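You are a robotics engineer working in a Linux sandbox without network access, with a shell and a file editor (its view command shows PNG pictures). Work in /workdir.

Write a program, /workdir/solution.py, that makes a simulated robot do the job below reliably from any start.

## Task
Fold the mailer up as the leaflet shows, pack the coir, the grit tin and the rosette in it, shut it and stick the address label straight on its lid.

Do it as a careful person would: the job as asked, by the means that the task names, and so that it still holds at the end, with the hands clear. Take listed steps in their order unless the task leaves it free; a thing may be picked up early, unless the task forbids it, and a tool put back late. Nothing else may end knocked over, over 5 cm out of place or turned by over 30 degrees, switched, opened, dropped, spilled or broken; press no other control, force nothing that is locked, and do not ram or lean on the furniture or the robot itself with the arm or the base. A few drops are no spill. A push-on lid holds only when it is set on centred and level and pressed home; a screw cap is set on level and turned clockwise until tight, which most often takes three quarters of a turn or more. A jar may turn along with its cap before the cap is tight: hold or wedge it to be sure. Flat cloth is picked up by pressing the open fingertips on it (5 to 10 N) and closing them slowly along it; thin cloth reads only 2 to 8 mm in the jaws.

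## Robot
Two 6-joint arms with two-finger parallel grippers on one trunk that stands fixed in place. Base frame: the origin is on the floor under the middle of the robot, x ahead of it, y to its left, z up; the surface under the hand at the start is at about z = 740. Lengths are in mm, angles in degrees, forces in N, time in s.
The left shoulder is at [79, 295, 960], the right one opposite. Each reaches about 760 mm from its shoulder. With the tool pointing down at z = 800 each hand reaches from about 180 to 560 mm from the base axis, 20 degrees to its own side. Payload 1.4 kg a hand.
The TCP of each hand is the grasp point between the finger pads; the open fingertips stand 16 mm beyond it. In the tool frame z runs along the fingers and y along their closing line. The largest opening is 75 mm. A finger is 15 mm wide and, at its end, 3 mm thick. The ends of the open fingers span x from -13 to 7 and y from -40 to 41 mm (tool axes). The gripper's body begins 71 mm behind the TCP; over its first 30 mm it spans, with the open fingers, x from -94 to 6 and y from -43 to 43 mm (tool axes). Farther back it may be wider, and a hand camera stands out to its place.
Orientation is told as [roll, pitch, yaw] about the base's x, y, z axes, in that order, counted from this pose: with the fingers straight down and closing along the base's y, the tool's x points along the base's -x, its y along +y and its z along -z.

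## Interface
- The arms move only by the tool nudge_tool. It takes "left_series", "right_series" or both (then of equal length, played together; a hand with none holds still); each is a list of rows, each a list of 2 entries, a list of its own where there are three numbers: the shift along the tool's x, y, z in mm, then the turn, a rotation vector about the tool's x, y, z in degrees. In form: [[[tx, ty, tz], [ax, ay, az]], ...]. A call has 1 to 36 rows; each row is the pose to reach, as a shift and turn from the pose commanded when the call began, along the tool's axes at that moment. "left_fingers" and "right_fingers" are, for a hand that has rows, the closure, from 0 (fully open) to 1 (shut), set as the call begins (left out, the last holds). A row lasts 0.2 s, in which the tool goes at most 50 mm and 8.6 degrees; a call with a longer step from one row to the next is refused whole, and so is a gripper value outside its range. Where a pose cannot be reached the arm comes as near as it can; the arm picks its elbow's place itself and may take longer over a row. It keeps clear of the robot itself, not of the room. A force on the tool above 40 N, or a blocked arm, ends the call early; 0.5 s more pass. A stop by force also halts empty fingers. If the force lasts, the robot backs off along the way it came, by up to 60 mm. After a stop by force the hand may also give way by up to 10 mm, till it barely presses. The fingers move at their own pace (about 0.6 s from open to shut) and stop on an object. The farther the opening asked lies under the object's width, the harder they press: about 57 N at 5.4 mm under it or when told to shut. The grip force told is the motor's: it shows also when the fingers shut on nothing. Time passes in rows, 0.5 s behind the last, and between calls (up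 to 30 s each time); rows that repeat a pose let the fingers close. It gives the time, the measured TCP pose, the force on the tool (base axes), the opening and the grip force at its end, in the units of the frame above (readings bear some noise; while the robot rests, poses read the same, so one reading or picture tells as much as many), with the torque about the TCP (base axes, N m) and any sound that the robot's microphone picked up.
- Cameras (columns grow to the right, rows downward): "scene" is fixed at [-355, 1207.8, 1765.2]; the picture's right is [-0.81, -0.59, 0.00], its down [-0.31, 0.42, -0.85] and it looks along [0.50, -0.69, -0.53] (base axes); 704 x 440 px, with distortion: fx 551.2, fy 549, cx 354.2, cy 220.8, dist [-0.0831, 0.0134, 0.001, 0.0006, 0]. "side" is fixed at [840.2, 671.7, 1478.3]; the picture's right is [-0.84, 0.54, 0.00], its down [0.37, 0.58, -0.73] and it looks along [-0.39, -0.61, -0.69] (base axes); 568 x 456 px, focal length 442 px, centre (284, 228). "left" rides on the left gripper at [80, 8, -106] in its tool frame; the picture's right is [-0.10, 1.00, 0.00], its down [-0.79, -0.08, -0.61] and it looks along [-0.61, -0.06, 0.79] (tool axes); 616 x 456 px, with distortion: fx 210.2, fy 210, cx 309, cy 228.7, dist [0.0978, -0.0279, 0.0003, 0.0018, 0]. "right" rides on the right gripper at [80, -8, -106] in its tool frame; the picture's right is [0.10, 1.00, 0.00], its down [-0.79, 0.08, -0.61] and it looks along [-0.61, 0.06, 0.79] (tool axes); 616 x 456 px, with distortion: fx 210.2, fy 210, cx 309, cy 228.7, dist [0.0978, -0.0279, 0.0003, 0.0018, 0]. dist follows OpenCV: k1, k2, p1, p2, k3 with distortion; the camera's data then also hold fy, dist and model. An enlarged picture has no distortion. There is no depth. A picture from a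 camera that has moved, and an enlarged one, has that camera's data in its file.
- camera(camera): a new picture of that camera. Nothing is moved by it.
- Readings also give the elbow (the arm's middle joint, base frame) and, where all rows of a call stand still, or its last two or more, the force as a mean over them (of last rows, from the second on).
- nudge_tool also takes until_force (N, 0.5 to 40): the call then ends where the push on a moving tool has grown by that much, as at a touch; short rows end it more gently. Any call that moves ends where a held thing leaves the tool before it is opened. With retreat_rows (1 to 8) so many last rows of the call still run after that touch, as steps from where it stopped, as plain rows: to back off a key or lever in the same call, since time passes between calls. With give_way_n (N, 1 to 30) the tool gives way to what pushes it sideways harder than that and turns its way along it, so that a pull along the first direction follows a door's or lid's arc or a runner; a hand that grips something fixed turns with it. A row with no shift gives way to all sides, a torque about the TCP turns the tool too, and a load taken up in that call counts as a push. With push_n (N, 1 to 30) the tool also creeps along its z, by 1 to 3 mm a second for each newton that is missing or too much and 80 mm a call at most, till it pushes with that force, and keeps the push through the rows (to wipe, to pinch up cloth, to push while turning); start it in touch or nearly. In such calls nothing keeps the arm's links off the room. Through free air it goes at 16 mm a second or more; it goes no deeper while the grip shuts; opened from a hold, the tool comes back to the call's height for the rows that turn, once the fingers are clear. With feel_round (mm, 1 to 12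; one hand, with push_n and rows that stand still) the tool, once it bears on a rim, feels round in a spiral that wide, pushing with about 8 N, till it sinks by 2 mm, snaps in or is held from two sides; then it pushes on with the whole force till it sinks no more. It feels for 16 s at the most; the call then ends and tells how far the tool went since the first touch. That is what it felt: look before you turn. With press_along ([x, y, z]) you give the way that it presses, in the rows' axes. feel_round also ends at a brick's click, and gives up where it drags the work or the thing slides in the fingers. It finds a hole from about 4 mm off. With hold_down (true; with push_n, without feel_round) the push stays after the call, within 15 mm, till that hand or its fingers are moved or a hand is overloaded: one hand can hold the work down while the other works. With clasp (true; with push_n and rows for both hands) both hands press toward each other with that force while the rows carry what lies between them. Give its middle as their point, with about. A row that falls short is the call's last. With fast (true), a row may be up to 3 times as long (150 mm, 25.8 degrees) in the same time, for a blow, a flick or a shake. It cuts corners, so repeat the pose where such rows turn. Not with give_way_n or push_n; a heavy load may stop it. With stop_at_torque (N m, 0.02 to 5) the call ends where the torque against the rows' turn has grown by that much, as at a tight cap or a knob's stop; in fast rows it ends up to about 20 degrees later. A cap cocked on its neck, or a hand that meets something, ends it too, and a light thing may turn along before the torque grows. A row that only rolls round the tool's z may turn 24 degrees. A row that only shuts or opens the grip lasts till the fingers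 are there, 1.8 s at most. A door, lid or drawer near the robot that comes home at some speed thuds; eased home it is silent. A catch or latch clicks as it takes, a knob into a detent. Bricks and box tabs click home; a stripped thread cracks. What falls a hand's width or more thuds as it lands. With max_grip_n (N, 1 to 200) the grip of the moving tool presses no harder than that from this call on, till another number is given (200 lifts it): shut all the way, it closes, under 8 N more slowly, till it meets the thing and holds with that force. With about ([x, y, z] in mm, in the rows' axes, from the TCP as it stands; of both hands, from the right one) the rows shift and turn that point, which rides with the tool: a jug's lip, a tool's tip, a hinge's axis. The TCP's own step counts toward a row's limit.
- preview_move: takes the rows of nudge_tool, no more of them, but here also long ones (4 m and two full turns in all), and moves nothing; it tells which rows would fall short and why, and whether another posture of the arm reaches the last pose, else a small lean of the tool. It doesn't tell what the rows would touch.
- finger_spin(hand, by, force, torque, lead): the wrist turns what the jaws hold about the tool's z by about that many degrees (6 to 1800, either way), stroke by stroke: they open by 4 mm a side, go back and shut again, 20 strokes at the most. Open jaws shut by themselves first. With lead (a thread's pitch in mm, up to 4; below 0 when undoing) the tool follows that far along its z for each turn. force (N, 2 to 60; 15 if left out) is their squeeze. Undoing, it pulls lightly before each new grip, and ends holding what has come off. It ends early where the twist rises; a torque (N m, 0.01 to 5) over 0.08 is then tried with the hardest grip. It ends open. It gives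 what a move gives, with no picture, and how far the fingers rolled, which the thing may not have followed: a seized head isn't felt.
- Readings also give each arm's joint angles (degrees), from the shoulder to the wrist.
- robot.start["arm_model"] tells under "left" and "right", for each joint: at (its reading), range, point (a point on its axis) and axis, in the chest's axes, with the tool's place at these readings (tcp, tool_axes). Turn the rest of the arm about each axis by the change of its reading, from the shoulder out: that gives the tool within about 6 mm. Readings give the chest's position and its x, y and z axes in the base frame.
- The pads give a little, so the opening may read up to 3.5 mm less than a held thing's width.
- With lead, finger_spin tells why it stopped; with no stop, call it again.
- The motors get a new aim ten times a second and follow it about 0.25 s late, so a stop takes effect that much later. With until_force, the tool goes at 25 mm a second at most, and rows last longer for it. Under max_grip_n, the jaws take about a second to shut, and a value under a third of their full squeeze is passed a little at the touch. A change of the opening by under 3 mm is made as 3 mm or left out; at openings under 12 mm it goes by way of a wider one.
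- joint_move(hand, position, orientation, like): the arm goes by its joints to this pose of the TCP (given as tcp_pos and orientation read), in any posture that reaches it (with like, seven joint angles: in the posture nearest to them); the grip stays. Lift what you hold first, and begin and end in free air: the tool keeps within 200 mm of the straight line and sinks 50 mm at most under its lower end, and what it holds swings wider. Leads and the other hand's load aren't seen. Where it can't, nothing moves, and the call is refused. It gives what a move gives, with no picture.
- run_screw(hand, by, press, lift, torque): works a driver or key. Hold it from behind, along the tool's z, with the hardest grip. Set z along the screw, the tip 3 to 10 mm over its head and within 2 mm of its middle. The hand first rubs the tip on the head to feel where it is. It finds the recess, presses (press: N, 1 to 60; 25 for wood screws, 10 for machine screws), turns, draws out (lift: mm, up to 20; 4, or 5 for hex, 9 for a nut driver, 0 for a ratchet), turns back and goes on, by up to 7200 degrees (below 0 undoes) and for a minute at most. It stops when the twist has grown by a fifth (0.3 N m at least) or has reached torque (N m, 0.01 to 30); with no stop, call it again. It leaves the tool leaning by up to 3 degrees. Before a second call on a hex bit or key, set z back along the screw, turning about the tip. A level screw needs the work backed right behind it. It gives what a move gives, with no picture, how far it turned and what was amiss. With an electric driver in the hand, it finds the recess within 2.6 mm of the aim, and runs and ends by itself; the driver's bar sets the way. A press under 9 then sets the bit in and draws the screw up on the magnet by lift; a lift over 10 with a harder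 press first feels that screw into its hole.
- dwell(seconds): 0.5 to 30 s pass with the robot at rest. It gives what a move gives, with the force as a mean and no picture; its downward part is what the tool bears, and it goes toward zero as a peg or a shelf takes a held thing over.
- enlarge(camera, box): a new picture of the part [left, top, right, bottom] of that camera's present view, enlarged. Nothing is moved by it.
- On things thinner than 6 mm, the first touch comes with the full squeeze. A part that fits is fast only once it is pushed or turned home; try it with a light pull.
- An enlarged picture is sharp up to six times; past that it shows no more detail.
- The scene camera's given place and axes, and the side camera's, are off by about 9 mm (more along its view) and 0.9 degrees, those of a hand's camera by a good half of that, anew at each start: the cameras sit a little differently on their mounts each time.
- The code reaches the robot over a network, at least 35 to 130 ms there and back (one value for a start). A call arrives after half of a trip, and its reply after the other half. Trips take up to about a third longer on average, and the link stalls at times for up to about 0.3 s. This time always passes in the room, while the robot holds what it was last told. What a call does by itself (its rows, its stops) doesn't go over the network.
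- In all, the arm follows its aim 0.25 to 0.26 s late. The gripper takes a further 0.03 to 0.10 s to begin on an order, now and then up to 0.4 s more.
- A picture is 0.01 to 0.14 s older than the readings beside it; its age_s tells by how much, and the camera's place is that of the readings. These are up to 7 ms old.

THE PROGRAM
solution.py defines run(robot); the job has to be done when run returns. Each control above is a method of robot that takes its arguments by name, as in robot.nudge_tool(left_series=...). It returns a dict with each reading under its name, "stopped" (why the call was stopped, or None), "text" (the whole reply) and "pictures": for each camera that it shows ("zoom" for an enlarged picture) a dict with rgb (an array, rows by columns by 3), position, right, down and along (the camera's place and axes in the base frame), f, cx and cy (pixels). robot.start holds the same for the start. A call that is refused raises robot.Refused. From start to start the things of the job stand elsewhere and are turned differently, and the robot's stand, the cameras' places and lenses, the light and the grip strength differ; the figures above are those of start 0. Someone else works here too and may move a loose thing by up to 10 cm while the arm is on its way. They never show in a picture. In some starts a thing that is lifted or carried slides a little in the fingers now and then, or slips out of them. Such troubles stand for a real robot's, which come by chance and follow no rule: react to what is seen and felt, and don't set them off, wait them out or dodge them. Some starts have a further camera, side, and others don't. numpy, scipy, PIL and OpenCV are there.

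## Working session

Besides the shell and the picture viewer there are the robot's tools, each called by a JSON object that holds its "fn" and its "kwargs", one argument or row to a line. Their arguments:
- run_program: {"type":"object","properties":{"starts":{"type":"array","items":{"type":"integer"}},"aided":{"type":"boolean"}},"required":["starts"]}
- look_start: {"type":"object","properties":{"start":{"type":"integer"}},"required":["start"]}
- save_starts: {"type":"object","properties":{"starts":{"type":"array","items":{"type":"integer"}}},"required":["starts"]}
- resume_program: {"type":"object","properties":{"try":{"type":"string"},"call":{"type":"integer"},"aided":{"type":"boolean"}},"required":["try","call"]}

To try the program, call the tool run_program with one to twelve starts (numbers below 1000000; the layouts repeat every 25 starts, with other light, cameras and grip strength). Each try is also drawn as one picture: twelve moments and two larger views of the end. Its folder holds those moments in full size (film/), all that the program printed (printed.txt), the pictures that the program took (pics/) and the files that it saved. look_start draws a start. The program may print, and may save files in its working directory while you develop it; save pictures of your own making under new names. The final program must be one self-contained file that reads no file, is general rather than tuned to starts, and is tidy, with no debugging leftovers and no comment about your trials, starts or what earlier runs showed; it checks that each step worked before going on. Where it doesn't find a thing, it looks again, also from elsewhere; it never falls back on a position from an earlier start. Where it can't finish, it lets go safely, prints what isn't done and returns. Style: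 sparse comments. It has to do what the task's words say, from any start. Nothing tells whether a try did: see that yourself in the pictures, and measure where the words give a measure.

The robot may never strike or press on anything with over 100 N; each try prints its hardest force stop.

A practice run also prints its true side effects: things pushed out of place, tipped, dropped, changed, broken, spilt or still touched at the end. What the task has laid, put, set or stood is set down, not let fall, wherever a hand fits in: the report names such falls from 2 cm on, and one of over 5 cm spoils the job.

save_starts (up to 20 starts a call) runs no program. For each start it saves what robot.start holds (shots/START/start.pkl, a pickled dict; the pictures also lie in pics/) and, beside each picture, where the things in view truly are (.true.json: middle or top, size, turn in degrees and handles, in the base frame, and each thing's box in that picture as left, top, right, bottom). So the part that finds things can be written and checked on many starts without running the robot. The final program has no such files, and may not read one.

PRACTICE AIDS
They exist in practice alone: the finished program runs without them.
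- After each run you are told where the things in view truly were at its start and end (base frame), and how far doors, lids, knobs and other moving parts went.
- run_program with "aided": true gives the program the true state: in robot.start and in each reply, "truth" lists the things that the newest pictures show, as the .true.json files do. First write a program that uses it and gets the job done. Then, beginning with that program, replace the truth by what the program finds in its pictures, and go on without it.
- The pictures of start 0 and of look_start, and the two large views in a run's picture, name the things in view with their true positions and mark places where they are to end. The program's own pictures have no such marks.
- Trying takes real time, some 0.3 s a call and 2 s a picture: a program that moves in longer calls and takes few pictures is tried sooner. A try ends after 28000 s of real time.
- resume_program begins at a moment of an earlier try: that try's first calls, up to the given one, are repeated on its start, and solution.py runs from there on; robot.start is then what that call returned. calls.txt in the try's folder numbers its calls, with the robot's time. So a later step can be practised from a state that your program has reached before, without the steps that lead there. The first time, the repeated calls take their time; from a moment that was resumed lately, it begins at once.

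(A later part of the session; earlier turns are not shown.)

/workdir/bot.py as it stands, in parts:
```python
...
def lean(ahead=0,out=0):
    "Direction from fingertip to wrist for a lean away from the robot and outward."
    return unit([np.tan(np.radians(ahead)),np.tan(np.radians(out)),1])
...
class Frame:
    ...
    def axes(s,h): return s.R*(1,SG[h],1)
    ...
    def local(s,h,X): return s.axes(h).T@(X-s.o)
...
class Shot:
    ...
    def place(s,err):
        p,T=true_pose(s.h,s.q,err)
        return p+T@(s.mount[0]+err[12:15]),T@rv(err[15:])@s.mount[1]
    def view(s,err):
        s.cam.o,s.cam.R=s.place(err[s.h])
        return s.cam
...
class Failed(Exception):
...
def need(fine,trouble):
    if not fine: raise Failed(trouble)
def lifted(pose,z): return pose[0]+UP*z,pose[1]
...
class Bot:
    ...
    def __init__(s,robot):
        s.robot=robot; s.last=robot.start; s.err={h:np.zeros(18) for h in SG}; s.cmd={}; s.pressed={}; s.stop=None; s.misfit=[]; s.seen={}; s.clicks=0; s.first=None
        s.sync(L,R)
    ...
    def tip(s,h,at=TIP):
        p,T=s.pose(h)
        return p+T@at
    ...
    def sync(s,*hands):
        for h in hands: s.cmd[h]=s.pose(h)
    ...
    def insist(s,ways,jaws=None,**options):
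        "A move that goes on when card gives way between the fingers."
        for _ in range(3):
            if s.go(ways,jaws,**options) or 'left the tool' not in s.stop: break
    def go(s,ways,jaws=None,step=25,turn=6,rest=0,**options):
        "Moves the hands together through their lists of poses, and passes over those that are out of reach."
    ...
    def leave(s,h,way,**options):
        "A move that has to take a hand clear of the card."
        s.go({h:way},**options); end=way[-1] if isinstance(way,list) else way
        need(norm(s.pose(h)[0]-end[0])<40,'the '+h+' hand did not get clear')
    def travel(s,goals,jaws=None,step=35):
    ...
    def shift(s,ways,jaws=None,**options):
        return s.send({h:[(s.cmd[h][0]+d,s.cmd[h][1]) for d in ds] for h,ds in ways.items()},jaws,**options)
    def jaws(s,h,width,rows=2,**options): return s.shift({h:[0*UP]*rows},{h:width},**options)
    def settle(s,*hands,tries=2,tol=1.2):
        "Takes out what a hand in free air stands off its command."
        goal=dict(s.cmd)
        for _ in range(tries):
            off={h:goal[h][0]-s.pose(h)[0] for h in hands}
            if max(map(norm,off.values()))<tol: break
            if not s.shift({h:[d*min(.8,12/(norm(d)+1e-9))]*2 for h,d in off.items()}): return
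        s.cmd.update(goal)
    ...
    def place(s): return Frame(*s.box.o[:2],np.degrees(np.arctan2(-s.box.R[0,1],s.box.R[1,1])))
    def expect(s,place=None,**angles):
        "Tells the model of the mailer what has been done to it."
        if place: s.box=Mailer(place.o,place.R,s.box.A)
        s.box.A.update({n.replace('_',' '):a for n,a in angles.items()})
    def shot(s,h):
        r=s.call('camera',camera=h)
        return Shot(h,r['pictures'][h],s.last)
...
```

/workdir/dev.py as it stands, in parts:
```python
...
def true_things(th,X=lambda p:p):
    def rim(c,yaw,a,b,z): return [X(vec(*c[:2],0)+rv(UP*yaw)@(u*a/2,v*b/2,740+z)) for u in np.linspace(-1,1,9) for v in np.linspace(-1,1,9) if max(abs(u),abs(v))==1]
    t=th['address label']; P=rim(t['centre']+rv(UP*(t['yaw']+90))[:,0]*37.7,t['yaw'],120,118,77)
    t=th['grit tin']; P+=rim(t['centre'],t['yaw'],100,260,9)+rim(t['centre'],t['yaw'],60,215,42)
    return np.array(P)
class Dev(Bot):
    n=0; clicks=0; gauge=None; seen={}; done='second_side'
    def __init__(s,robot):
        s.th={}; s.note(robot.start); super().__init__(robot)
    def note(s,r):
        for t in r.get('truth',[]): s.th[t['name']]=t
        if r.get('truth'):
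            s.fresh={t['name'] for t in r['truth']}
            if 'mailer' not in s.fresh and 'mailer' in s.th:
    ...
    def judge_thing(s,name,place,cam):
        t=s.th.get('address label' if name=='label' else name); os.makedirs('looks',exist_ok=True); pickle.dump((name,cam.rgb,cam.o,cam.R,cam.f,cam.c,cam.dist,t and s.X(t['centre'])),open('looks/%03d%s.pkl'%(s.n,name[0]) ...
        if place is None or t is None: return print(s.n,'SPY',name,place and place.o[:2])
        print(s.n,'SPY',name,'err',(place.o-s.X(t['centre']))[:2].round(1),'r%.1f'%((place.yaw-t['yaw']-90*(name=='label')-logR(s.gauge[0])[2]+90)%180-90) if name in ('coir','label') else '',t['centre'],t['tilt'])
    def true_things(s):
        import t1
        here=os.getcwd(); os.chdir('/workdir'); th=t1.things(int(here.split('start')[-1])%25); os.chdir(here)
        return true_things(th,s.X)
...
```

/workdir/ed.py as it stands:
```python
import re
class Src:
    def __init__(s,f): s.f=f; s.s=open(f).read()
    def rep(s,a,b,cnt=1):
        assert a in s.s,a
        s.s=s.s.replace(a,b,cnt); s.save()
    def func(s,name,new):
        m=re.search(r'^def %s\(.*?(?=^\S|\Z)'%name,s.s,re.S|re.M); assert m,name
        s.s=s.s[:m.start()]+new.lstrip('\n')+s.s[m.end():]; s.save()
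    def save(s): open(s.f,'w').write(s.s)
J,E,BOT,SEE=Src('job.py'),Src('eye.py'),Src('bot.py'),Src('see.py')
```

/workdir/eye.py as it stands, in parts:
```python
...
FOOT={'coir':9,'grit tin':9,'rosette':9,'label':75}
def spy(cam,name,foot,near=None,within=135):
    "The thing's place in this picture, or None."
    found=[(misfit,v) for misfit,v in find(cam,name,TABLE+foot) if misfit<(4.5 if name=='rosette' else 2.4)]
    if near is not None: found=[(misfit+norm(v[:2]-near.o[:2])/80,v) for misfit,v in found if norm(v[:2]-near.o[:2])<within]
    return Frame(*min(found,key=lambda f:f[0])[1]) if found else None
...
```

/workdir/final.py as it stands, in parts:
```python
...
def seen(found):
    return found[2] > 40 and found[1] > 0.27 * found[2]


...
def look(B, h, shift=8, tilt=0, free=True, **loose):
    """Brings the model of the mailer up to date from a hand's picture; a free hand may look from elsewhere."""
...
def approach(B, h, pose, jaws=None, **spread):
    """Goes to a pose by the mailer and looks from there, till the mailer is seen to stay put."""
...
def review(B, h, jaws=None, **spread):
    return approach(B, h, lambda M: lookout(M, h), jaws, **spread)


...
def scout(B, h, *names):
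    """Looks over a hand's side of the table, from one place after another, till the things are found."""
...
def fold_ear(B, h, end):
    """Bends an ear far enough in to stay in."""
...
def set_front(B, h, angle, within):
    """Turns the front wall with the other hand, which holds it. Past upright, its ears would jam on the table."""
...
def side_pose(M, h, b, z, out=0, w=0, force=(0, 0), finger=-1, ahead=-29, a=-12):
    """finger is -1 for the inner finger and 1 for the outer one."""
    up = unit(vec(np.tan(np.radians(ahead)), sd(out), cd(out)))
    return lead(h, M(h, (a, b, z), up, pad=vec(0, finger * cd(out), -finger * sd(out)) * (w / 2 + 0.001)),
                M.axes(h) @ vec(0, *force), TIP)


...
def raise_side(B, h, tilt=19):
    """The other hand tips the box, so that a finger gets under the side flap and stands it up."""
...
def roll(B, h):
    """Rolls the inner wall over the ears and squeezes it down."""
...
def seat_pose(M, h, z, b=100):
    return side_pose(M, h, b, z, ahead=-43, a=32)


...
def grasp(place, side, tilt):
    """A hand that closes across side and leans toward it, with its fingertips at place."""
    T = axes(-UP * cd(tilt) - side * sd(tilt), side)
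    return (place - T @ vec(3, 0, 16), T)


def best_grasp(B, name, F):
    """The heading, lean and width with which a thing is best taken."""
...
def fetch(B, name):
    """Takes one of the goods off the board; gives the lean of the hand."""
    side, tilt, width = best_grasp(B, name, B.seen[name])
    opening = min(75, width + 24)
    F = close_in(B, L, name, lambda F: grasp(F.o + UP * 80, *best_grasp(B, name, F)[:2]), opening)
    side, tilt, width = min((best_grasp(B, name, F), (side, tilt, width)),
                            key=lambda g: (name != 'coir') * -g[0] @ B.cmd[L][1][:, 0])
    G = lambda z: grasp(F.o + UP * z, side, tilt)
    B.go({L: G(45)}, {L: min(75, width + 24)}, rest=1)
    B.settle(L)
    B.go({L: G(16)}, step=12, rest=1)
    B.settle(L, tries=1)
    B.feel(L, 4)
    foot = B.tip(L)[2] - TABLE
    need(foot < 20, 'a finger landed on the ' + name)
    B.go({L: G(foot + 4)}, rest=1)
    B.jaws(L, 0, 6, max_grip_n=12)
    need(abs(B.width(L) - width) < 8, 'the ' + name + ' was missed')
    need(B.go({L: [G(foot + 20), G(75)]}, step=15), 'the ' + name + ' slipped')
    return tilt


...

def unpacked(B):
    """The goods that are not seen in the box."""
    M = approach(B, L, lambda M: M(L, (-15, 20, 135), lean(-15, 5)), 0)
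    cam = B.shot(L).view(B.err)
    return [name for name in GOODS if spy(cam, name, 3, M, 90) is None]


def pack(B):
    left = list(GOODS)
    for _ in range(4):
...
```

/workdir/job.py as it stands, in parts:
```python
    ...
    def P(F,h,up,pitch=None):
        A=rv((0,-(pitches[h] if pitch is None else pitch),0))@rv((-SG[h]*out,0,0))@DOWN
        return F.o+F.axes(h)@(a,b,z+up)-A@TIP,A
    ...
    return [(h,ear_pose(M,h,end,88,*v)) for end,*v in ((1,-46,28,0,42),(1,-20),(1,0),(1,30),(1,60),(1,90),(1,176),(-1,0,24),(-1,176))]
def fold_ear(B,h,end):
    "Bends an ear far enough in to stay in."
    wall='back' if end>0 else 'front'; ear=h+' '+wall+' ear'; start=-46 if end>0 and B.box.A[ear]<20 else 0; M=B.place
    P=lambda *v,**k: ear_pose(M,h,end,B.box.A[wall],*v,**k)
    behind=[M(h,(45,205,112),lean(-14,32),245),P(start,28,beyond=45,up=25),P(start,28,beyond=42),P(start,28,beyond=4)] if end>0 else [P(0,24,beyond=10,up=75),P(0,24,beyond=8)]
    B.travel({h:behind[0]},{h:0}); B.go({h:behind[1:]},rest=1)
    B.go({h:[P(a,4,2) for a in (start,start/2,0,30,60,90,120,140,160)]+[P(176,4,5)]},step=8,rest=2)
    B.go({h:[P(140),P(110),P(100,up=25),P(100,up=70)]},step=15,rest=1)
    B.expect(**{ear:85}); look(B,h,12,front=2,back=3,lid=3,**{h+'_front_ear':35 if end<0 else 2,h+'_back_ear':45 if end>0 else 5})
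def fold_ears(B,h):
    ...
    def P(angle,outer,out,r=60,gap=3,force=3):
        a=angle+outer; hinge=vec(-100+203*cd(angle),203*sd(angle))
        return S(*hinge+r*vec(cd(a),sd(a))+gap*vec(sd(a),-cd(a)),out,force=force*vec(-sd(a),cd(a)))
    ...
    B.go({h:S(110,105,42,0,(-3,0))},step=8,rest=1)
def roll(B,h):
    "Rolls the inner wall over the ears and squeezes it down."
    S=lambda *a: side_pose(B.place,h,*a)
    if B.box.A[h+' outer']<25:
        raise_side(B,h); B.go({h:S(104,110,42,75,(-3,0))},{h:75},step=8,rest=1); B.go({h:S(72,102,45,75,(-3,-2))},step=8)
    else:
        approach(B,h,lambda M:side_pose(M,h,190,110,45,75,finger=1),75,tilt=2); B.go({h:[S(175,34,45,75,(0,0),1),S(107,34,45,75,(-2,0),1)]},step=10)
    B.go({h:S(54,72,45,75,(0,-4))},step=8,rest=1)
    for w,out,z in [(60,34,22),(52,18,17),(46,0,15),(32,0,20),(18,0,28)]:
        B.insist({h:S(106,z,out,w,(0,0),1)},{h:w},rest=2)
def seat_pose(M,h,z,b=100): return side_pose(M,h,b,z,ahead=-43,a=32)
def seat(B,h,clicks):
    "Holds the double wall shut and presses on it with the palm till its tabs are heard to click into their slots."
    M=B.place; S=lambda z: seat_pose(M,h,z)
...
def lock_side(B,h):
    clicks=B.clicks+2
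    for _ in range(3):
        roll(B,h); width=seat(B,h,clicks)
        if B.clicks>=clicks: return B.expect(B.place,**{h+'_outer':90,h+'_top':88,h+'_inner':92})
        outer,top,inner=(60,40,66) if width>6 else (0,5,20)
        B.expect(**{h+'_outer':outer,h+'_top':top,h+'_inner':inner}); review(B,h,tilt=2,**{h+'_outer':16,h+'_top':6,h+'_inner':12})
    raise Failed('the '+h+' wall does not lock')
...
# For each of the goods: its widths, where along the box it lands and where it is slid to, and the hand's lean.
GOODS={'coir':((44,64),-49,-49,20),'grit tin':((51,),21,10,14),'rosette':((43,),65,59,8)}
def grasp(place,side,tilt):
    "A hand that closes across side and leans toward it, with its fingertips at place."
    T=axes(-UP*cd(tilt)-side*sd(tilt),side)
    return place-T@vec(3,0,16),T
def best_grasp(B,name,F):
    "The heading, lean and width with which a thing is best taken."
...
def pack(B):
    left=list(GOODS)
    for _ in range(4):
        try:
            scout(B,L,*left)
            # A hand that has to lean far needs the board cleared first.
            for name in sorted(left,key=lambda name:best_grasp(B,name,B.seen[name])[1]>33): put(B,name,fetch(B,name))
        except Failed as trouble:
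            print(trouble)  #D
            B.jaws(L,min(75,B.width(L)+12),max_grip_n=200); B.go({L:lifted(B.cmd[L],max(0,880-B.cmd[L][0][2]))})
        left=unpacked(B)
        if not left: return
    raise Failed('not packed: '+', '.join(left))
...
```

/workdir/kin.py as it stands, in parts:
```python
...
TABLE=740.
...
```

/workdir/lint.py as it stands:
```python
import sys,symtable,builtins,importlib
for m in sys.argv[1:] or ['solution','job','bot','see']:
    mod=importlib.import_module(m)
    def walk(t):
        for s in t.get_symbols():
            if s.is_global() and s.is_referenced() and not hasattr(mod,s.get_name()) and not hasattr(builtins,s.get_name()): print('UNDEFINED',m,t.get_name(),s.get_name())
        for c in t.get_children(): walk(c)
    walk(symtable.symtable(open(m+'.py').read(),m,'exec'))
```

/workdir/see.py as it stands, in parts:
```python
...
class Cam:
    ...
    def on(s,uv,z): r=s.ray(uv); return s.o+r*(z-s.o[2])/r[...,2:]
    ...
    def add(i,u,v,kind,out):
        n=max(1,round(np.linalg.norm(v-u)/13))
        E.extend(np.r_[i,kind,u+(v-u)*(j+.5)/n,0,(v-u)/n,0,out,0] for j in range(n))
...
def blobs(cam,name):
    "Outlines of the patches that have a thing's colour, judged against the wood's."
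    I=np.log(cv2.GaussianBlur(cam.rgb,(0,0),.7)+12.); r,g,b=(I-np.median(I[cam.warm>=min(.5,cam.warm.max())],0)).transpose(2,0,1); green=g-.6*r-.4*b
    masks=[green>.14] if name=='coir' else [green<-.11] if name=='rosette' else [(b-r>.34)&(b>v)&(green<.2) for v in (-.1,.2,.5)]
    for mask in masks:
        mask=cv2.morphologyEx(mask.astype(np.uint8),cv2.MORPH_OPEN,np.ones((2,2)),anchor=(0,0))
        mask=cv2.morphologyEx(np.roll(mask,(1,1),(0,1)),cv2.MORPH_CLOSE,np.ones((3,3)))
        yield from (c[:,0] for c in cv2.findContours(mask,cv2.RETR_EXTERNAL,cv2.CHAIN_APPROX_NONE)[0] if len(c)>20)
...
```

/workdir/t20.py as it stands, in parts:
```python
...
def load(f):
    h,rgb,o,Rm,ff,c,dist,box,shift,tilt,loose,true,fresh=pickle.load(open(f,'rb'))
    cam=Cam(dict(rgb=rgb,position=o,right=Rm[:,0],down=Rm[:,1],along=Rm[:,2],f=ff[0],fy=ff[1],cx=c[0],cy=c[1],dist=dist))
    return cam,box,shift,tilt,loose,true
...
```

```bash
cd /workdir && sed -n '/^def patches\|^def blobs\|^def tops\|^SHAPES\|^THINGS/,$p' see.py | head -5; grep -n "^def \|^class " see.py | tr '\n' ' '; sed -n '/^def colour/,/^def slip/p' see.py | cut -c1-240 | head -70
```

```text
SHAPES={'coir':vec(*slab(64,44,1,22)),'grit tin':vec(*ring(25,22)),'rosette':vec(*ring(25,21),*ring(13,31),*ring(14,8)),'label':vec(*slab(92,100,0))}
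FAN=vec(*ring(1,0))[:,:2]
def blobs(cam,name):
    "Outlines of the patches that have a thing's colour, judged against the wood's."
    I=np.log(cv2.GaussianBlur(cam.rgb,(0,0),.7)+12.); r,g,b=(I-np.median(I[cam.warm>=min(.5,cam.warm.max())],0)).transpose(2,0,1); green=g-.6*r-.4*b
2:class Cam: 24:def mirrored(P): return P+[(a,-b) for a,b in P[::-1]] 41:def chain(n): return [n]+chain(PARTS[n][0]) if n else [] 44:def edgelets(): 63:def sides(P): 68:class Mailer: 88:def smooth(P,sigma,order=0): 90:def profiles(cam,box,reach): 108:def twists(box,X,i): 115:def grad(cam,X,n): return np.stack([((cam.px(X+e*.1)-cam.px(X))*n).sum(1)*10 for e in np.eye(3)],1) 116:def fit(cam,box,B,sigmas=(6,4,2.5,1.5,1,.8),z=None): 132:def moved(box,v): return Mailer(box.o+v[:3],rv(v[3:6])@box.R,{n:box.A[n]+a for n,a in zip(NAMES,np.r_[0,v[6:]])}) 133:def about(box,point,shift,turn): 138:def likeness(cam,box): 141:def follow(cam,box,shift=8,tilt=0,**loose): 164:def draw(cam,box,scale=1): 171:def fingertips(cam,guess): 187:def overhead(cam,z,x,y,step,img=None): 191:def blank_guesses(cam,count=3): 205:def ring(r,z): return [(r*cd(a),r*sd(a),z) for a in range(0,360,15)] 206:def slab(a,b,*heights): return [(u*a/2,v*b/2,z) for u in (-1,1) for v in (-1,1) for z in heights] 209:def blobs(cam,name): 217:def find(cam,name,z): 230:def hanging(dx,dy,turn,kink,sag,curl): 237:def slip(cam,bend,Q): 
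```

```bash
cd /workdir && for s in 25 27 29 30 31 32 33 34 35 37 45 49; do echo "# $s $(W=900 ./sg 176_start$s prepare first_ears | grep -v LOOK | grep -o '[LR]be=-\?[0-9]*' | tr '\n' ' ' | rev | cut -c1-40 | rev)"; W=135 ./sg 176_start$s first_ears first_side | grep -B1 "fold_ear:199" | grep -A1 "fold_ear:198 go . \(9\|1\)[0-9]" | grep -v "^--" | cut -d' ' -f4- | paste - - | cut -c1-200| head -5; done
```

```text
# 25 
L 126 122 22 F 10 1 -4 w0	L 63 66 35 F -8 2 5 w0 back=78 Lbe=172 y=9 yaw=-3
R 125 122 22 F 11 -3 -4 w0	R 44 100 30 F -8 11 3 w0 Lfe=94 Lbe=95 Rbe=106 x=368 y=145 yaw=8 tilt=2
R 95 152 24 F -9 2 3 w0	R 53 62 41 F -7 3 3 w0 Lfe=89 Rbe=172 x=368 yaw=6
# 27 
L 134 113 34 F 7 0 -3 w0	L 70 59 50 F -6 2 3 w0 back=70 Lbe=172 x=322 y=-36 yaw=-2 tilt=2
R 119 117 20 F 1 1 -3 w0	R 50 69 42 F -6 1 3 w0 Lfe=91 Lbe=92 Rbe=163 x=354 y=31 yaw=8
# 29 
L 128 119 18 F 8 2 -4 w0	L 71 62 35 F -5 1 3 w0 back=60 lid=-10 Lbe=172 x=340
R 118 124 19 F 3 -1 -4 w0	R 55 73 40 F -6 3 3 w0 Lfe=90 Rbe=170 x=378 y=132 yaw=4
# 30 
R 126 119 24 F 7 -1 -4 w0	R 62 67 42 F -6 3 4 w0 back=78 Rbe=172 x=403 y=-4 yaw=-16
L 106 119 25 F 10 -1 -3 w0	L 58 62 51 F -3 2 2 w0 Lbe=5 x=401 y=-71 yaw=3
L 109 121 18 F 11 -2 -5 w0	L 59 62 47 F -5 3 3 w0
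L 110 119 17 F 12 -2 -4 w0	L 58 63 48 F -5 2 2 w0 x=403
L 120 119 21 F 12 -1 -3 w0	L 58 66 47 F -7 2 2 w0 Lbe=172 x=410 yaw=-2
# 31 
R 125 123 20 F 10 2 -4 w0	R 68 63 39 F -7 2 5 w0 back=63 Rbe=172 x=339 tilt=2
L 115 120 21 F 10 -1 -4 w0	L 54 66 43 F -6 2 3 w0 Lbe=170 x=361 y=-67 yaw=-7
# 32 
L 129 125 19 F 10 0 -3 w0	L 95 102 35 F -6 5 3 w0 front=100 back=75 Lbe=74 x=353 y=13 yaw=-0 tilt=2
L 96 158 19 F 0 1 -2 w0	L 62 64 31 F -7 2 4 w0 back=80 Lbe=172
R 123 116 23 F 11 -2 -4 w0	R 54 62 45 F -7 3 3 w0 Rbe=172 x=395 yaw=-0
# 33 
L 119 121 23 F 8 -1 -4 w0	L 65 60 46 F -7 2 3 w0 back=77 Lbe=172
R 122 119 21 F -2 1 -2 w0	R 54 67 41 F -7 2 2 w0 Rbe=172 x=397 y=52 yaw=2
# 34 
L 123 121 22 F 9 2 -3 w0	L 62 63 41 F -8 0 4 w0 back=79 Lbe=172
R 115 120 22 F 13 -4 -4 w0	R 53 62 47 F -6 3 2 w0 Rbe=172 x=407
# 35 
L 133 119 21 F 9 -1 -3 w0	L 63 60 36 F -11 4 6 w0 back=71 lid=-24 Lbe=172 x=373 tilt=2
R 120 123 19 F 2 0 -3 w0	R 55 64 40 F -6 1 3 w0 Lfe=87 Rbe=172 x=378 yaw=4
# 37 
L 125 115 21 F 9 1 -4 w0	L 66 57 41 F -8 2 4 w0 back=73 Lbe=172 tilt=2
R 120 121 19 F 11 -1 -4 w0	R 53 67 41 F -6 2 2 w0 Rbe=172 x=396 yaw=1
# 45 
R 129 123 18 F 9 -1 -4 w0	R 61 66 32 F -9 2 5 w0 back=75 Rbe=172 x=325 y=31
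L 126 121 25 F 10 -2 -4 w0 Rbe=90	L 53 81 41 F -5 4 2 w0 Lbe=161 x=394 y=-64 yaw=-1 tilt=2
# 49 
R 128 126 20 F 10 2 -4 w0	R 64 68 36 F -7 1 4 w0 back=76 lid=-25 Rbe=172 x=365
L 120 119 21 F 11 -3 -4 w0	L 54 64 40 F -7 3 3 w0 Lbe=172 x=395 yaw=0bash: rev: command not found
bash: rev: command not found
bash: rev: command not found
bash: rev: command not found
bash: rev: command not found
bash: rev: command not found
bash: rev: command not found
bash: rev: command not found
bash: rev: command not found
bash: rev: command not found
bash: rev: command not found
bash: rev: command not found
bash: rev: command not found
bash: rev: command not found
bash: rev: command not found
bash: rev: command not found
bash: rev: command not found
bash: rev: command not found
bash: rev: command not found
bash: rev: command not found
bash: rev: command not found
bash: rev: command not found
bash: rev: command not found
bash: rev: command not found
```

```bash
cd /workdir && sed -n 205,229p see.py
```

```text
def ring(r,z): return [(r*cd(a),r*sd(a),z) for a in range(0,360,15)]
def slab(a,b,*heights): return [(u*a/2,v*b/2,z) for u in (-1,1) for v in (-1,1) for z in heights]
SHAPES={'coir':vec(*slab(64,44,1,22)),'grit tin':vec(*ring(25,22)),'rosette':vec(*ring(25,21),*ring(13,31),*ring(14,8)),'label':vec(*slab(92,100,0))}
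FAN=vec(*ring(1,0))[:,:2]
def blobs(cam,name):
    "Outlines of the patches that have a thing's colour, judged against the wood's."
    I=np.log(cv2.GaussianBlur(cam.rgb,(0,0),.7)+12.); r,g,b=(I-np.median(I[cam.warm>=min(.5,cam.warm.max())],0)).transpose(2,0,1); green=g-.6*r-.4*b
    masks=[green>.14] if name=='coir' else [green<-.11] if name=='rosette' else [(b-r>.34)&(b>v)&(green<.2) for v in (-.1,.2,.5)]
    for mask in masks:
        mask=cv2.morphologyEx(mask.astype(np.uint8),cv2.MORPH_OPEN,np.ones((2,2)),anchor=(0,0))
        mask=cv2.morphologyEx(np.roll(mask,(1,1),(0,1)),cv2.MORPH_CLOSE,np.ones((3,3)))
        yield from (c[:,0] for c in cv2.findContours(mask,cv2.RETR_EXTERNAL,cv2.CHAIN_APPROX_NONE)[0] if len(c)>20)
def find(cam,name,z):
    "Places (x, y, yaw) at which a thing that stands at height z fits the picture, each with its misfit in mm."
    shape=SHAPES[name]; found=[]
    def outline(v): return cam.px(shape@rv((0,0,v[2])).T+(*v[:2],z))
    for blob in blobs(cam,name):
        X=cam.on(blob.mean(0),z+shape[:,2].mean()); scale=norm(X-cam.o)/cam.f[0]; reach=(blob@FAN.T).max(0)
        if not (120<X[0]<780 and abs(X[1])<760 and (X-cam.o)@cam.R[:,2]>0): continue
        if not .5<cv2.contourArea(cv2.convexHull(blob))/cv2.contourArea(cv2.convexHull(outline((*X[:2],0)).astype(np.float32)))<1.7: continue
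        def misfit(v): return np.r_[((outline(v)@FAN.T).max(0)+v[3]-reach)*scale,v[3]*2]
        turns={'coir':(0,45,90,135),'label':(-25,25)}.get(name,(0,))
        best=min((least_squares(misfit,(*X[:2],yaw,0),loss='soft_l1',x_scale=(1,1,1,.5),max_nfev=25) for yaw in turns),key=lambda f:f.cost)
        found.append((np.sqrt(np.mean(best.fun**2)),best.x[:3]))
    return sorted(found,key=lambda f:f[0])
```

```bash
cd /workdir && sed -n 2,23p see.py | cut -c1-200; cat > t24.py <<'E'
import glob,pickle,re
from bot import *
for d in sorted(glob.glob('runs/1[5-7]*')):
    try: log=open(d+'/log.txt').read()
    except: continue
    for n in re.findall(r'(\d+) unpacked:\d+ LOOK',log):
        f=glob.glob(d+'/looks/%03dc.pkl'%(int(n)+1))
        if not f: continue
        box=pickle.load(open(d+'/looks/%03d.pkl'%int(n),'rb'))[11]
        _,rgb,o,Rm,ff,c,dist,_=pickle.load(open(f[0],'rb'))
        cam=Cam(dict(rgb=rgb,position=o,right=Rm[:,0],down=Rm[:,1],along=Rm[:,2],f=ff[0],fy=ff[1],cx=c[0],cy=c[1],dist=dist)); cam.c=c
        out=''
        for name in ('coir','grit tin','rosette'):
            out+=' | '+name[0]
            for blob in blobs(cam,name):
                X=(cam.on(blob,TABLE+24)-box.o)@box.R; a,b,_=X.mean(0); area=cv2.contourArea(X[:,:2].astype(np.float32))
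                if abs(a)<62 and abs(b)<95: out+=' (%.0f %.0f A%.0f)'%(a,b,area)
        print(d[5:],n,out[:260])
E
python3 t24.py
```

```text
class Cam:
    def __init__(s,p):
        s.rgb=p['rgb']; s.o=vec(*p['position'])
        s.R=Rotation.from_matrix(np.stack([p['right'],p['down'],p['along']],1)).as_matrix()
        s.f=vec(p['f'],p.get('fy',p['f'])); s.c=vec(p['cx'],p['cy']); s.dist=vec(*p.get('dist',[0]*5))
        I=np.log(s.rgb.astype(np.float32)+12); s.tone=I.mean(2); s.warm=I[...,0]-I[...,2]
        grey=(cv2.blur(s.warm,(3,3))<.2)&(s.tone<4.8)
        s.arm=cv2.dilate(cv2.morphologyEx(grey.astype(np.uint8),cv2.MORPH_OPEN,np.ones((7,7))),np.ones((9,9)))
        s.img=np.dstack([s.tone,1.6*cv2.GaussianBlur(s.warm,(0,0),.7),s.arm.astype(np.float32)])
    def px(s,X):
        d=(X-s.o)@s.R; z=np.maximum(d[...,2],1); x,y=np.clip(d[...,0]/z,-1.9,1.9),np.clip(d[...,1]/z,-1.9,1.9)
        k1,k2,p1,p2,k3=s.dist; r=np.minimum(x*x+y*y,3.2); g=1+k1*r+k2*r*r+k3*r**3
        return np.stack([x*g+2*p1*x*y+p2*(r+2*x*x),y*g+p1*(r+2*y*y)+2*p2*x*y],-1)*s.f+s.c
    def ray(s,uv):
        K=np.array([[s.f[0],0,s.c[0]],[0,s.f[1],s.c[1]],[0,0,1]])
        n=cv2.undistortPointsIter(np.array(uv,float).reshape(-1,1,2),K,s.dist,None,None,(3,40,1e-8))[:,0]
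        return (np.c_[n,np.ones(len(n))]@s.R.T).reshape(*np.shape(uv)[:-1],3)
    def on(s,uv,z): r=s.ray(uv); return s.o+r*(z-s.o[2])/r[...,2:]
    def at(s,uv,img=None):
        m=uv.reshape(len(uv),-1,2).astype(np.float32); img=s.img if img is None else img
        v=cv2.remap(img,m[...,0],m[...,1],cv2.INTER_LINEAR,borderValue=(0,0,1) if img is s.img else 0)
        return v.reshape(*uv.shape[:-1],*img.shape[2:])
154_start13 347  | c (-8 -42 A3293) | g (2 -51 A68) (-9 -53 A175) (-6 15 A1860) (-8 -63 A19) (-5 30 A456) (-7 34 A135) | r (-6 63 A1423)
174_start1 332  | c (-7 -42 A3439) | g (4 -48 A91) (-7 -46 A217) (-3 17 A1640) (4 -48 A91) (-8 -46 A213) (-20 14 A115) (4 -51 A46) (-8 -48 A70) | r (-8 60 A1294)
174_start3 407  | c (-9 -43 A3347) | g (2 -60 A143) (-10 -48 A151) (-1 11 A1854) (1 -59 A23) (1 27 A370) (-16 -4 A27) | r (-5 65 A1333)
174_start4 349  | c (-6 -43 A3358) | g (-7 -63 A61) (-8 -52 A24) (-6 14 A694) (-0 28 A466) (5 32 A31) | r (-7 61 A1313)
174_start5 335  | c (-9 -41 A3391) | g (2 -52 A63) (1 -27 A59) (-10 -41 A86) (-6 13 A1577) (2 -52 A63) (1 -27 A43) (-10 -41 A86) (-23 12 A153) (2 -53 A52) (-10 -38 A28) | r (-14 59 A1284)
176_start33 339  | c (-12 -44 A3391) | g (-0 -39 A39) (-2 -59 A128) (-13 -48 A146) (-7 11 A1802) (-2 -60 A96) (-14 -48 A53) | r (-9 64 A1264)
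176_start34 384  | c (-2 -37 A3694) | g (1 -36 A87) (-5 -56 A49) (-9 21 A898) (-7 27 A555) | r (-9 61 A1314)
176_start34 412  | c (-5 -38 A3700) | g (-2 -36 A90) (-7 -55 A30) (-13 21 A704) (-9 27 A477) | r (-12 60 A1307)
176_start34 442  | c (-4 -37 A3746) | g (-1 -36 A82) (-12 21 A863) (-7 27 A591) (-2 33 A26) | r (-12 60 A1324)
176_start34 469  | c (-5 -38 A3704) | g (-1 -37 A79) (-12 21 A845) (-7 26 A543) | r (-11 60 A1322)
176_start34 502  | c (-3 -37 A3717) | g (1 -36 A70) (-4 -55 A18) (-11 22 A778) (-6 28 A473) (-56 -25 A45961611) | r (-10 61 A1312)
176_start34 525  | c (-3 -36 A3655) | g (-4 -46 A137) (-13 24 A581) (-4 31 A340) | r (-11 61 A1319)
176_start34 548  | c (-2 -37 A3708) | g (-2 -46 A128) (-11 22 A746) (-3 29 A481) | r (-10 61 A1322)
176_start34 571  | c (-4 -38 A3673) | g (-2 -44 A128) (-13 23 A643) (-4 29 A418) | r (-11 60 A1306)
176_start35 417  | c (-3 -45 A3436) | g (4 -48 A536) (-1 12 A1621) (7 -52 A165) (-4 -49 A146) (-18 6 A122) | r (-1 60 A1217)
```

```bash
cd /workdir && cat > p1.py <<'E'
from ed import *
J.func('roll','''def roll(B,h):
    "Rolls the inner wall over the ears and squeezes it down."
    S=lambda *a: side_pose(B.place,h,*a); A=B.box.A; creased=A[h+' outer']>25 and A[h+' top']+A[h+' inner']>70
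    if A[h+' outer']<=25:
        raise_side(B,h); B.go({h:S(104,110,42,75,(-3,0))},{h:75},step=8,rest=1); B.go({h:S(72,102,45,75,(-3,-2))},step=8)
    else:
        approach(B,h,lambda M:side_pose(M,h,190,110,45,75,finger=1),75,tilt=2)
        B.go({h:[S(b,z,45,75,(force,0),1) for b,z,force in ((175,32,0),(128,42,-3),(105,50,-5))]},step=10,rest=1)
    if not creased: B.go({h:S(54,72,45,75,(0,-4))},step=8,rest=1)
    first=[(56,25,48,-5),(56,8,42,-4),(50,5,28,-2)] if creased else [(60,34,22,0),(52,18,17,0)]
    for w,out,z,force in first+[(46,0,15,0),(32,0,20,0),(18,0,28,0)]:
        B.insist({h:S(106,z,out,w,(force,0),1)},{h:w},rest=2)
''')
J.func('seat','''def stroke(B,h,force):
    "Squeezes the double wall shut and slides the fingers down it; gives how thick it was."
    S=lambda z: side_pose(B.place,h,100,z,ahead=-27,a=-8)
    B.go({h:S(37)},step=12,rest=1); B.settle(h,tries=1); B.jaws(h,0,6,max_grip_n=force); B.insist({h:S(8)},step=4,rest=1); width=B.width(h)
    B.sync(h); B.jaws(h,max(18,width+3),max_grip_n=200)
    return width
def palm(B,h,force,clicks):
    "Holds the double wall shut and presses on it with the palm."
    B.go({h:seat_pose(B.place,h,25)},step=12,rest=1); B.settle(h); B.jaws(h,0,6,max_grip_n=force)
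    if B.width(h)<14:
        B.go({h:seat_pose(B.place,h,13)},step=4,rest=1)
        for _ in range(2):
            if B.clicks<clicks: B.shift({h:[0*UP]*6},push_n=26,along=-UP)
    B.jaws(h,max(18,B.width(h)+3),max_grip_n=200); B.sync(h)
def seat(B,h,clicks):
    "Works the double wall till its tabs are heard to click into their slots; gives how thick it was."
    for firm,light in ((16,6),(10,9),(20,5),(7,12),(14,6),(18,9),(10,5)):
        width=stroke(B,h,firm)
        if B.clicks<clicks and 6<width<13: palm(B,h,light,clicks)
        if B.clicks>=clicks or not 6<width<26: break
    B.jaws(h,max(30,width+12)); B.leave(h,[lifted(B.cmd[h],35),side_pose(B.place,h,100,100)])
    return width
''')
J.rep('''        roll(B,h); width=seat(B,h,clicks)
''','''        roll(B,h)
        if B.sabotage(h): B.jaws(h,30); B.leave(h,[lifted(B.cmd[h],35),side_pose(B.place,h,100,100)]); B.expect(**{h+'_outer':52,h+'_top':55,h+'_inner':57}); review(B,h,tilt=2,**{h+'_outer':16,h+'_top':6,h+'_inner':12}); continue  #D
        width=seat(B,h,clicks)
''')
J.rep("(60,40,66) if width>6","(52,55,57) if width>6")
J.rep('''def fold_ear(B,h,end):
    "Bends an ear far enough in to stay in."''','''def fold_ear(B,h,end,again):
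    "Bends an ear far enough in to stay in; each further try takes it nearer its crease."''')
J.rep("B.go({h:[P(a,4,2) for a in (start,start/2,0,30,60,90,120,140,160)]+[P(176,4,5)]},step=8,rest=2)",
      "B.go({h:[P(a,4,2,-5*again,-4*again) for a in (start,start/2,0,30,60,90,120,140,160)]+[P(176,4,5)]},step=8,rest=2)")
J.rep("look(B,h,12,front=2,back=3,lid=3,","look(B,h,12,front=4,back=3,lid=3,")
J.rep('''        for _ in range(3):
            if B.box.A[h+ear]<80: fold_ear(B,h,end)
''','''        for again in range(3):
            if B.box.A[h+ear]>=80: break
            if end<0 and h==B.first and (again or B.box.A['front']>89.5): set_front(B,h,85.5,2.6)
            fold_ear(B,h,end,again)
''')
J.rep("GOODS={'coir':((44,64),-49,-49,20),'grit tin':((51,),21,10,14),'rosette':((43,),65,59,8)}","GOODS={'coir':((44,64),-54,-54,20),'grit tin':((51,),16,6,14),'rosette':((43,),64,60,8)}")
J.func('grasp','''def grasp(place,side,tilt):
    "A hand that closes across side and leans toward it, with its pads about place."
    T=axes(-UP*cd(tilt)-side*sd(tilt),side)
    return place-T@vec(3,0,16)-side*12*sd(tilt)/cd(tilt),T
''')
J.rep('''"Takes one of the goods off the board; gives the lean of the hand."''','''"Takes one of the goods off the board; gives the hand's lean and how high it holds the thing."''')
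J.rep('''    return tilt
def put''','''    return tilt,foot+4-(FOOT[name] if foot>6 else 0)
def aside(B):
    "Takes the left hand to where its ways to the goods and to the box are both clear of the lid."
    B.travel({L:grasp(B.place.o+B.place.R@(-10,230,110),B.place.R[:,1],14)},step=25)
def put''')
J.func('put','''def put(B,name,tilt,grip):
    _,land,b,least=GOODS[name]; askew=max(0,tilt-least-6); tilt-=askew; low=3+grip+20*sd(askew); P=lambda M,b,z: grasp(M.o+M.R@(0,b,z),M.R[:,1],tilt)
    aside(B); M=approach(B,L,lambda M:P(M,land,105)); B.settle(L)
    for dodge in (0,-6,6,-12):
        need(B.width(L)>30,'the '+name+' slipped'); B.go({L:[P(M,land+dodge,30),P(M,land+dodge,low+2)]},step=12,rest=1); high=B.tip(L)[2]-TABLE-low
        if high<8: break
        B.go({L:P(M,land+dodge,low+high+22)},rest=1)
    need(high<20,'the '+name+' did not go in'); B.go({L:P(M,b+dodge,low)},step=12,rest=1)
    B.jaws(L,min(75,B.width(L)+8),max_grip_n=200); B.go({L:[P(M,b+dodge+10*sd(tilt),25),P(M,b+30*sd(tilt),115)]},step=20)
''')
J.func('unpacked','''def unpacked(B):
    "The goods whose colour is not seen at their place in the box."
    M=approach(B,L,lambda M:M(L,(-15,20,135),lean(-15,5)),0); cam=B.shot(L).view(B.err)
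    for name in GOODS: B.judge_thing(name,spy(cam,name,3,M,90),cam)  #D
    def there(name,blob):
        X=((cam.on(blob,TABLE+24)-M.o)@M.R)[:,:2]; a,b=X.mean(0)
        return abs(a)<55 and abs(b-GOODS[name][2])<35 and 400<cv2.contourArea(X.astype(np.float32))<6000
    return [name for name in GOODS if not any(there(name,blob) for blob in blobs(cam,name))]
''')
J.rep("put(B,name,fetch(B,name))","aside(B); put(B,name,*fetch(B,name))")
J.rep("B.go({L:lifted(B.cmd[L],max(0,880-B.cmd[L][0][2]))})\n","B.go({L:lifted(B.cmd[L],max(0,860-B.cmd[L][0][2]))}); aside(B)\n")
SEE.rep("for v in (-.1,.2,.5)]","for v in (-.4,-.1,.2,.5)]")
D=Src('dev.py')
D.rep("    def true_things(s):","    def sabotage(s,h):\n        k=int(os.getcwd().split('start')[-1]); hit=k%25 in SABOTAGE and h==s.first and not hasattr(s,'spoilt')\n        if hit: s.spoilt=1; print('SABOTAGE')\n        return hit\n    def true_things(s):")
D.rep("class Dev(Bot):","SABOTAGE=(7,10,12)\nclass Dev(Bot):")
E
python3 p1.py; python3 t24.py | cut -c1-200 | tail -12; python3 lint.py job eye; sed -n 1,60p t9.py; cat t22.py
```

```text
174_start4 349  | c (-6 -43 A3358) | g (-5 -51 A265) (-8 -25 A14) (-6 14 A728) (-7 -63 A61) (-8 -52 A24) (-6 14 A694) (-0 28 A466) (5 32 A31) | r (-7 61 A1313)
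174_start5 335  | c (-9 -41 A3391) | g (2 -52 A63) (1 -27 A59) (-10 -41 A86) (-5 14 A1868) (2 -52 A63) (1 -27 A59) (-10 -41 A86) (-6 13 A1577) (2 -52 A63) (1 -27 A43) (-10 -41 A86) (-23 12 A153) (2 -5
176_start33 339  | c (-12 -44 A3391) | g (-2 -59 A128) (-1 -34 A121) (-13 -48 A152) (-7 11 A1962) (-0 -39 A39) (-2 -59 A128) (-13 -48 A146) (-7 11 A1802) (-2 -60 A96) (-14 -48 A53) | r (-9 64 A1264)
176_start34 384  | c (-2 -37 A3694) | g (2 -45 A415) (-3 0 A45) (-9 20 A975) (1 -36 A87) (-5 -56 A49) (-9 21 A898) (-7 27 A555) | r (-9 61 A1314)
176_start34 412  | c (-5 -38 A3700) | g (6 -50 A57) (-5 -46 A247) (-14 20 A747) (-2 -36 A90) (-7 -55 A30) (-13 21 A704) (-9 27 A477) | r (-12 60 A1307)
176_start34 442  | c (-4 -37 A3746) | g (6 -53 A43) (-4 -45 A243) (-7 0 A36) (-12 20 A894) (-1 -36 A82) (-12 21 A863) (-7 27 A591) (-2 33 A26) | r (-12 60 A1324)
176_start34 469  | c (-5 -38 A3704) | g (6 -52 A42) (-2 -45 A240) (-13 19 A872) (-1 -37 A79) (-12 21 A845) (-7 26 A543) | r (-11 60 A1322)
176_start34 502  | c (-3 -37 A3717) | g (3 -45 A385) (-11 20 A804) (1 -36 A70) (-4 -55 A18) (-11 22 A778) (-6 28 A473) (-56 -25 A45961611) | r (-10 61 A1312)
176_start34 525  | c (-3 -36 A3655) | g (8 -45 A89) (-3 -44 A220) (-13 22 A611) (-4 -46 A137) (-13 24 A581) (-4 31 A340) | r (-11 61 A1319)
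176_start34 548  | c (-2 -37 A3708) | g (3 -45 A390) (-11 19 A780) (-2 -46 A128) (-11 22 A746) (-3 29 A481) | r (-10 61 A1322)
176_start34 571  | c (-4 -38 A3673) | g (9 -45 A100) (-3 -45 A225) (-13 21 A674) (-2 -44 A128) (-13 23 A643) (-4 29 A418) | r (-11 60 A1306)
176_start35 417  | c (-3 -45 A3436) | g (4 -48 A537) (-1 12 A1685) (4 -48 A536) (-1 12 A1621) (7 -52 A165) (-4 -49 A146) (-18 6 A122) | r (-1 60 A1217)
from dry import *
import t1,dev,time,sys
spots=[]; real=job.spot
f=lambda M:'%.0f,%.0f,%.0f'%(*M.o[:2],M.yaw)
for n in (map(int,sys.argv[1:]) if sys.argv[1:] else range(25)):
    th=t1.things(n); m=th['mailer']; t=time.time()
    B=Fake(Mailer((*m['centre'][:2],740),rv(UP*(m['yaw']+90))),L,th); B.things=obstacles(B); job.print=lambda *a:None; out=[]
    for st in STAGES[1:]: st(B); out.append(f(B.place))
    print(n,B.first[0],' '.join(o for i,o in enumerate(out) if i==0 or o!=out[i-1]),'|',worst(B,1),'|',arms(B,12),'|',room_gaps(B,th,6))
from dry import *
for n in range(25):
    th=t1.things(n); B=Fake(Mailer((400,10,740),np.eye(3)),L,th); out=[]
    for name in GOODS:
        F=B.seen[name]; g=best_grasp(B,name,F); out.append('%s %d,%d m%.0f t%d w%d'%(name[:4],*F.o[:2],B.margin(L,*(grasp(F.o+UP*z,g[0],g[1]) for z in (10,80))),g[1],g[2]))
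    print(n,'yaw %.0f'%B.seen['coir'].yaw,' | '.join(out),'label',B.seen['label'].o[:2],'%.0f'%B.seen['label'].yaw)
th=t1.things(24); B=Fake(Mailer((400,10,740),np.eye(3)),L,th); F=B.seen['coir']
for k in range(4): print(k,[round(B.margin(L,*(grasp(F.o+UP*z,rv(UP*(F.yaw+90*k))[:,0],t) for z in (10,80)))) for t in (20,32,38,44,50)])
```

```bash
cd /workdir && cat > p2.py <<'E'
from ed import *
J.rep("400<cv2.contourArea(X.astype(np.float32))<6000","400<cv2.contourArea(cv2.convexHull(X.astype(np.float32)))<6000")
J.func('pack','''def astray(B,name):
    "Whether a thing is seen outside the box."
    try: scout(B,L,name)
    except Failed: return False
    return (abs(B.place.local(L,B.seen[name].o)[:2])>(64,100)).any()
def pack(B):
    left=list(GOODS)
    for _ in range(5):
        try:
            scout(B,L,*left)
            # A hand that has to lean far needs the board cleared first.
            for name in sorted(left,key=lambda name:best_grasp(B,name,B.seen[name])[1]>33):
                aside(B); put(B,name,*fetch(B,name)); B.packed.add(name)
        except Failed as trouble:
            print(trouble)  #D
            B.jaws(L,min(75,B.width(L)+12),max_grip_n=200); B.go({L:lifted(B.cmd[L],max(0,860-B.cmd[L][0][2]))}); aside(B)
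        left=[name for name in unpacked(B) if name not in B.packed or astray(B,name)]
        if not left: return
    raise Failed('not packed: '+', '.join(left))
''')
BOT.rep("s.clicks=0; s.first=None","s.clicks=0; s.first=None; s.packed=set()")
E
python3 p2.py; cat dry.py | cut -c1-250
```

```text
"dry run of stages: IK margins by line for given places"
import sys, job, eye, bot, dev, t1, collections, model
from job import *
class Fake(Bot):
    clicks=property(lambda s:len(s.rows),lambda s,v:None)
    def __init__(s,box,first,th=None):
        s.err={h:np.zeros(18) for h in SG}; s.cmd={h:parked(h) for h in SG}; s.pressed={}; s.stop=None; s.box=box; s.first=first; s.rows=[]; s.both=[]; s.w={L:0,R:0}
        s.last={L+'_moment':[-9,0,0],R+'_moment':[9,0,0]}; th=th or t1.things(13)
        s.seen={k:Frame(*th[n]['centre'][:2],th[n]['yaw']+90*(k=='label')) for k,n in zip(FOOT,('coir','grit tin','rosette','address label'))}
    def pose(s,h): return s.cmd[h]
    def force(s,h): return vec(0,0,30)
    def width(s,h): return 70 if sys._getframe(1).f_code.co_name=='pry' else 9 if sys._getframe(1).f_code.co_name=="seat" else 50
    def feel(s,h,force=8): s.cmd[h]=lifted(s.cmd[h],-8)
    def reaches(s,h,pose): return True
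    def judge_thing(s,*a): pass
    def pic(s,*a): pass
    keep_label=pic
    def send(s,rows,jaws=None,**k):
        f=sys._getframe(1)
        while not f.f_code.co_filename.endswith('job.py'): f=f.f_back
        s.w.update(jaws or {})
        for i in range(len(next(iter(rows.values())))): s.both.append(('%s:%d'%(f.f_code.co_name,f.f_lineno),*[rows[h][i] if h in rows else s.cmd[h] for h in SG],dict(s.w)))
        for h,w in rows.items(): s.cmd[h]=w[-1]; s.rows+=[('%s:%d%s'%(f.f_code.co_name,f.f_lineno,h[0].upper()),h,p,s.w[h],s.box.copy()) for p in w]
        return True
def nolook(B,h,*a,**k):
    if B.box.A['back']>95 and B.box.A['front']>80: B.box.A['back']=90
    return B.place
job.look=eye.look=job.glance=nolook
job.holding=lambda *a:True; STAGES=[f for fs in STEPS.values() for f in fs]
job.front_edge=lambda *a:50
job.need=lambda *a:None
job.scout=lambda *a:None; job.held_label=lambda *a:np.zeros(3); job.spy=lambda *a,**k:None; Fake.shot=lambda s,h:type("S",(),{"view":lambda s,e:None})()
def close_in(B,h,name,pose,jaws): B.travel({h:pose(B.seen[name])},{h:jaws}); return B.seen[name]
job.close_in=close_in
def unpacked(B,real=job.unpacked):
    B.shot=lambda h:type('S',(),{'view':lambda s,e:None})(); job.spy=lambda *a,**k:B.place; return real(B)
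job.unpacked=unpacked
def costed(M): M.cost=0; return M
def dry(first,place,stages=None,things=None):
    if things is None: job.spot=lambda B,x,*a,**k:costed(Frame(x,*place))
    B=Fake(Mailer((380,place[0],740),rv(UP*place[1])),first); B.things=things
    for f in stages or STAGES[1:]: f(B)
    return B
def worst(B,lim=4):
    W={}
    for tag,h,p,w,box in B.rows:
        q,m=ik(h,*p); j=np.minimum(q-LIMITS[:,0],LIMITS[:,1]-q)
        if off_trunk(*p)<0 and off_trunk(*p)<W.get(tag+'T',(0,))[0]: W[tag+'T']=off_trunk(*p),''
        if m<W.get(tag,(lim,))[0]: W[tag]=m,'J%d'%(j.argmin()+1) if j.min()<=m+1e-6 else 'far'
    return ' '.join('%s %.0f%s'%(t,*v) for t,v in W.items())
def arms(B,lim=25):
    W={}
    for tag,pl,pr,w in B.both[::2]: W[tag]=min(W.get(tag,999),model.arms(pl,pr))
    return ' '.join('%s[%d]'%kv for kv in W.items() if kv[1]<lim)
def hands(B,lim=25):
    W={}
    for tag,pl,pr,w in B.both[::2]:
        if norm(pl[0]-pr[0])<330: W[tag]=min(W.get(tag,(999,)),model.hands(pl,w[L],pr,w[R]))
    return ' '.join('%s[%d %s]'%(k,*v) for k,v in W.items() if v[0]<lim)
def room_gaps(B,th,lim=12):
    "the hands' gaps to the feeder, the goods and the table"
    t=th['address label']; F=Frame(*t['centre'][:2],t['yaw']+90).moved(37.7); t=th['grit tin']; G=Frame(*t['centre'][:2],t['yaw']); W={}; packed=False
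    for tag,h,p,w,box in B.rows[::2]:
        P,names=model.skin(10*round(w/10)); X=P@p[1].T+p[0]; f=tag.split(':')[0]; packed|=f=='put'
        for k,M,size in (('feeder',F,(60,59,77)),('board',G,(50,130,9)),('goods',G,(30,112,42))):
            if k!='feeder' and f=='fetch' or k=='goods' and packed: continue
            d=abs((X-M.o)@M.R)-size; d=norm(np.maximum(d,0),1)+np.minimum(d.max(1),0); i=d.argmin()
            if k=='feeder' and f=='peel' and names[i][:3] in ('tip','fin'): continue
            W[tag]=min(W.get(tag,(999,)),(round(d[i]),k+'/'+names[i]))
        far=np.array([n[:3] not in ('tip','fin') for n in names]); W[tag]=min(W[tag] if tag in W else (999,),(round(X[far,2].min()-740),'table'))
    return ' '.join('%s[%d %s]'%(k,*v) for k,v in W.items() if v[0]<lim)
if __name__=='__main__':
    B=dry(L,(40,0)); print(worst(B)); print(arms(B,40)); print(hands(B,35))
```

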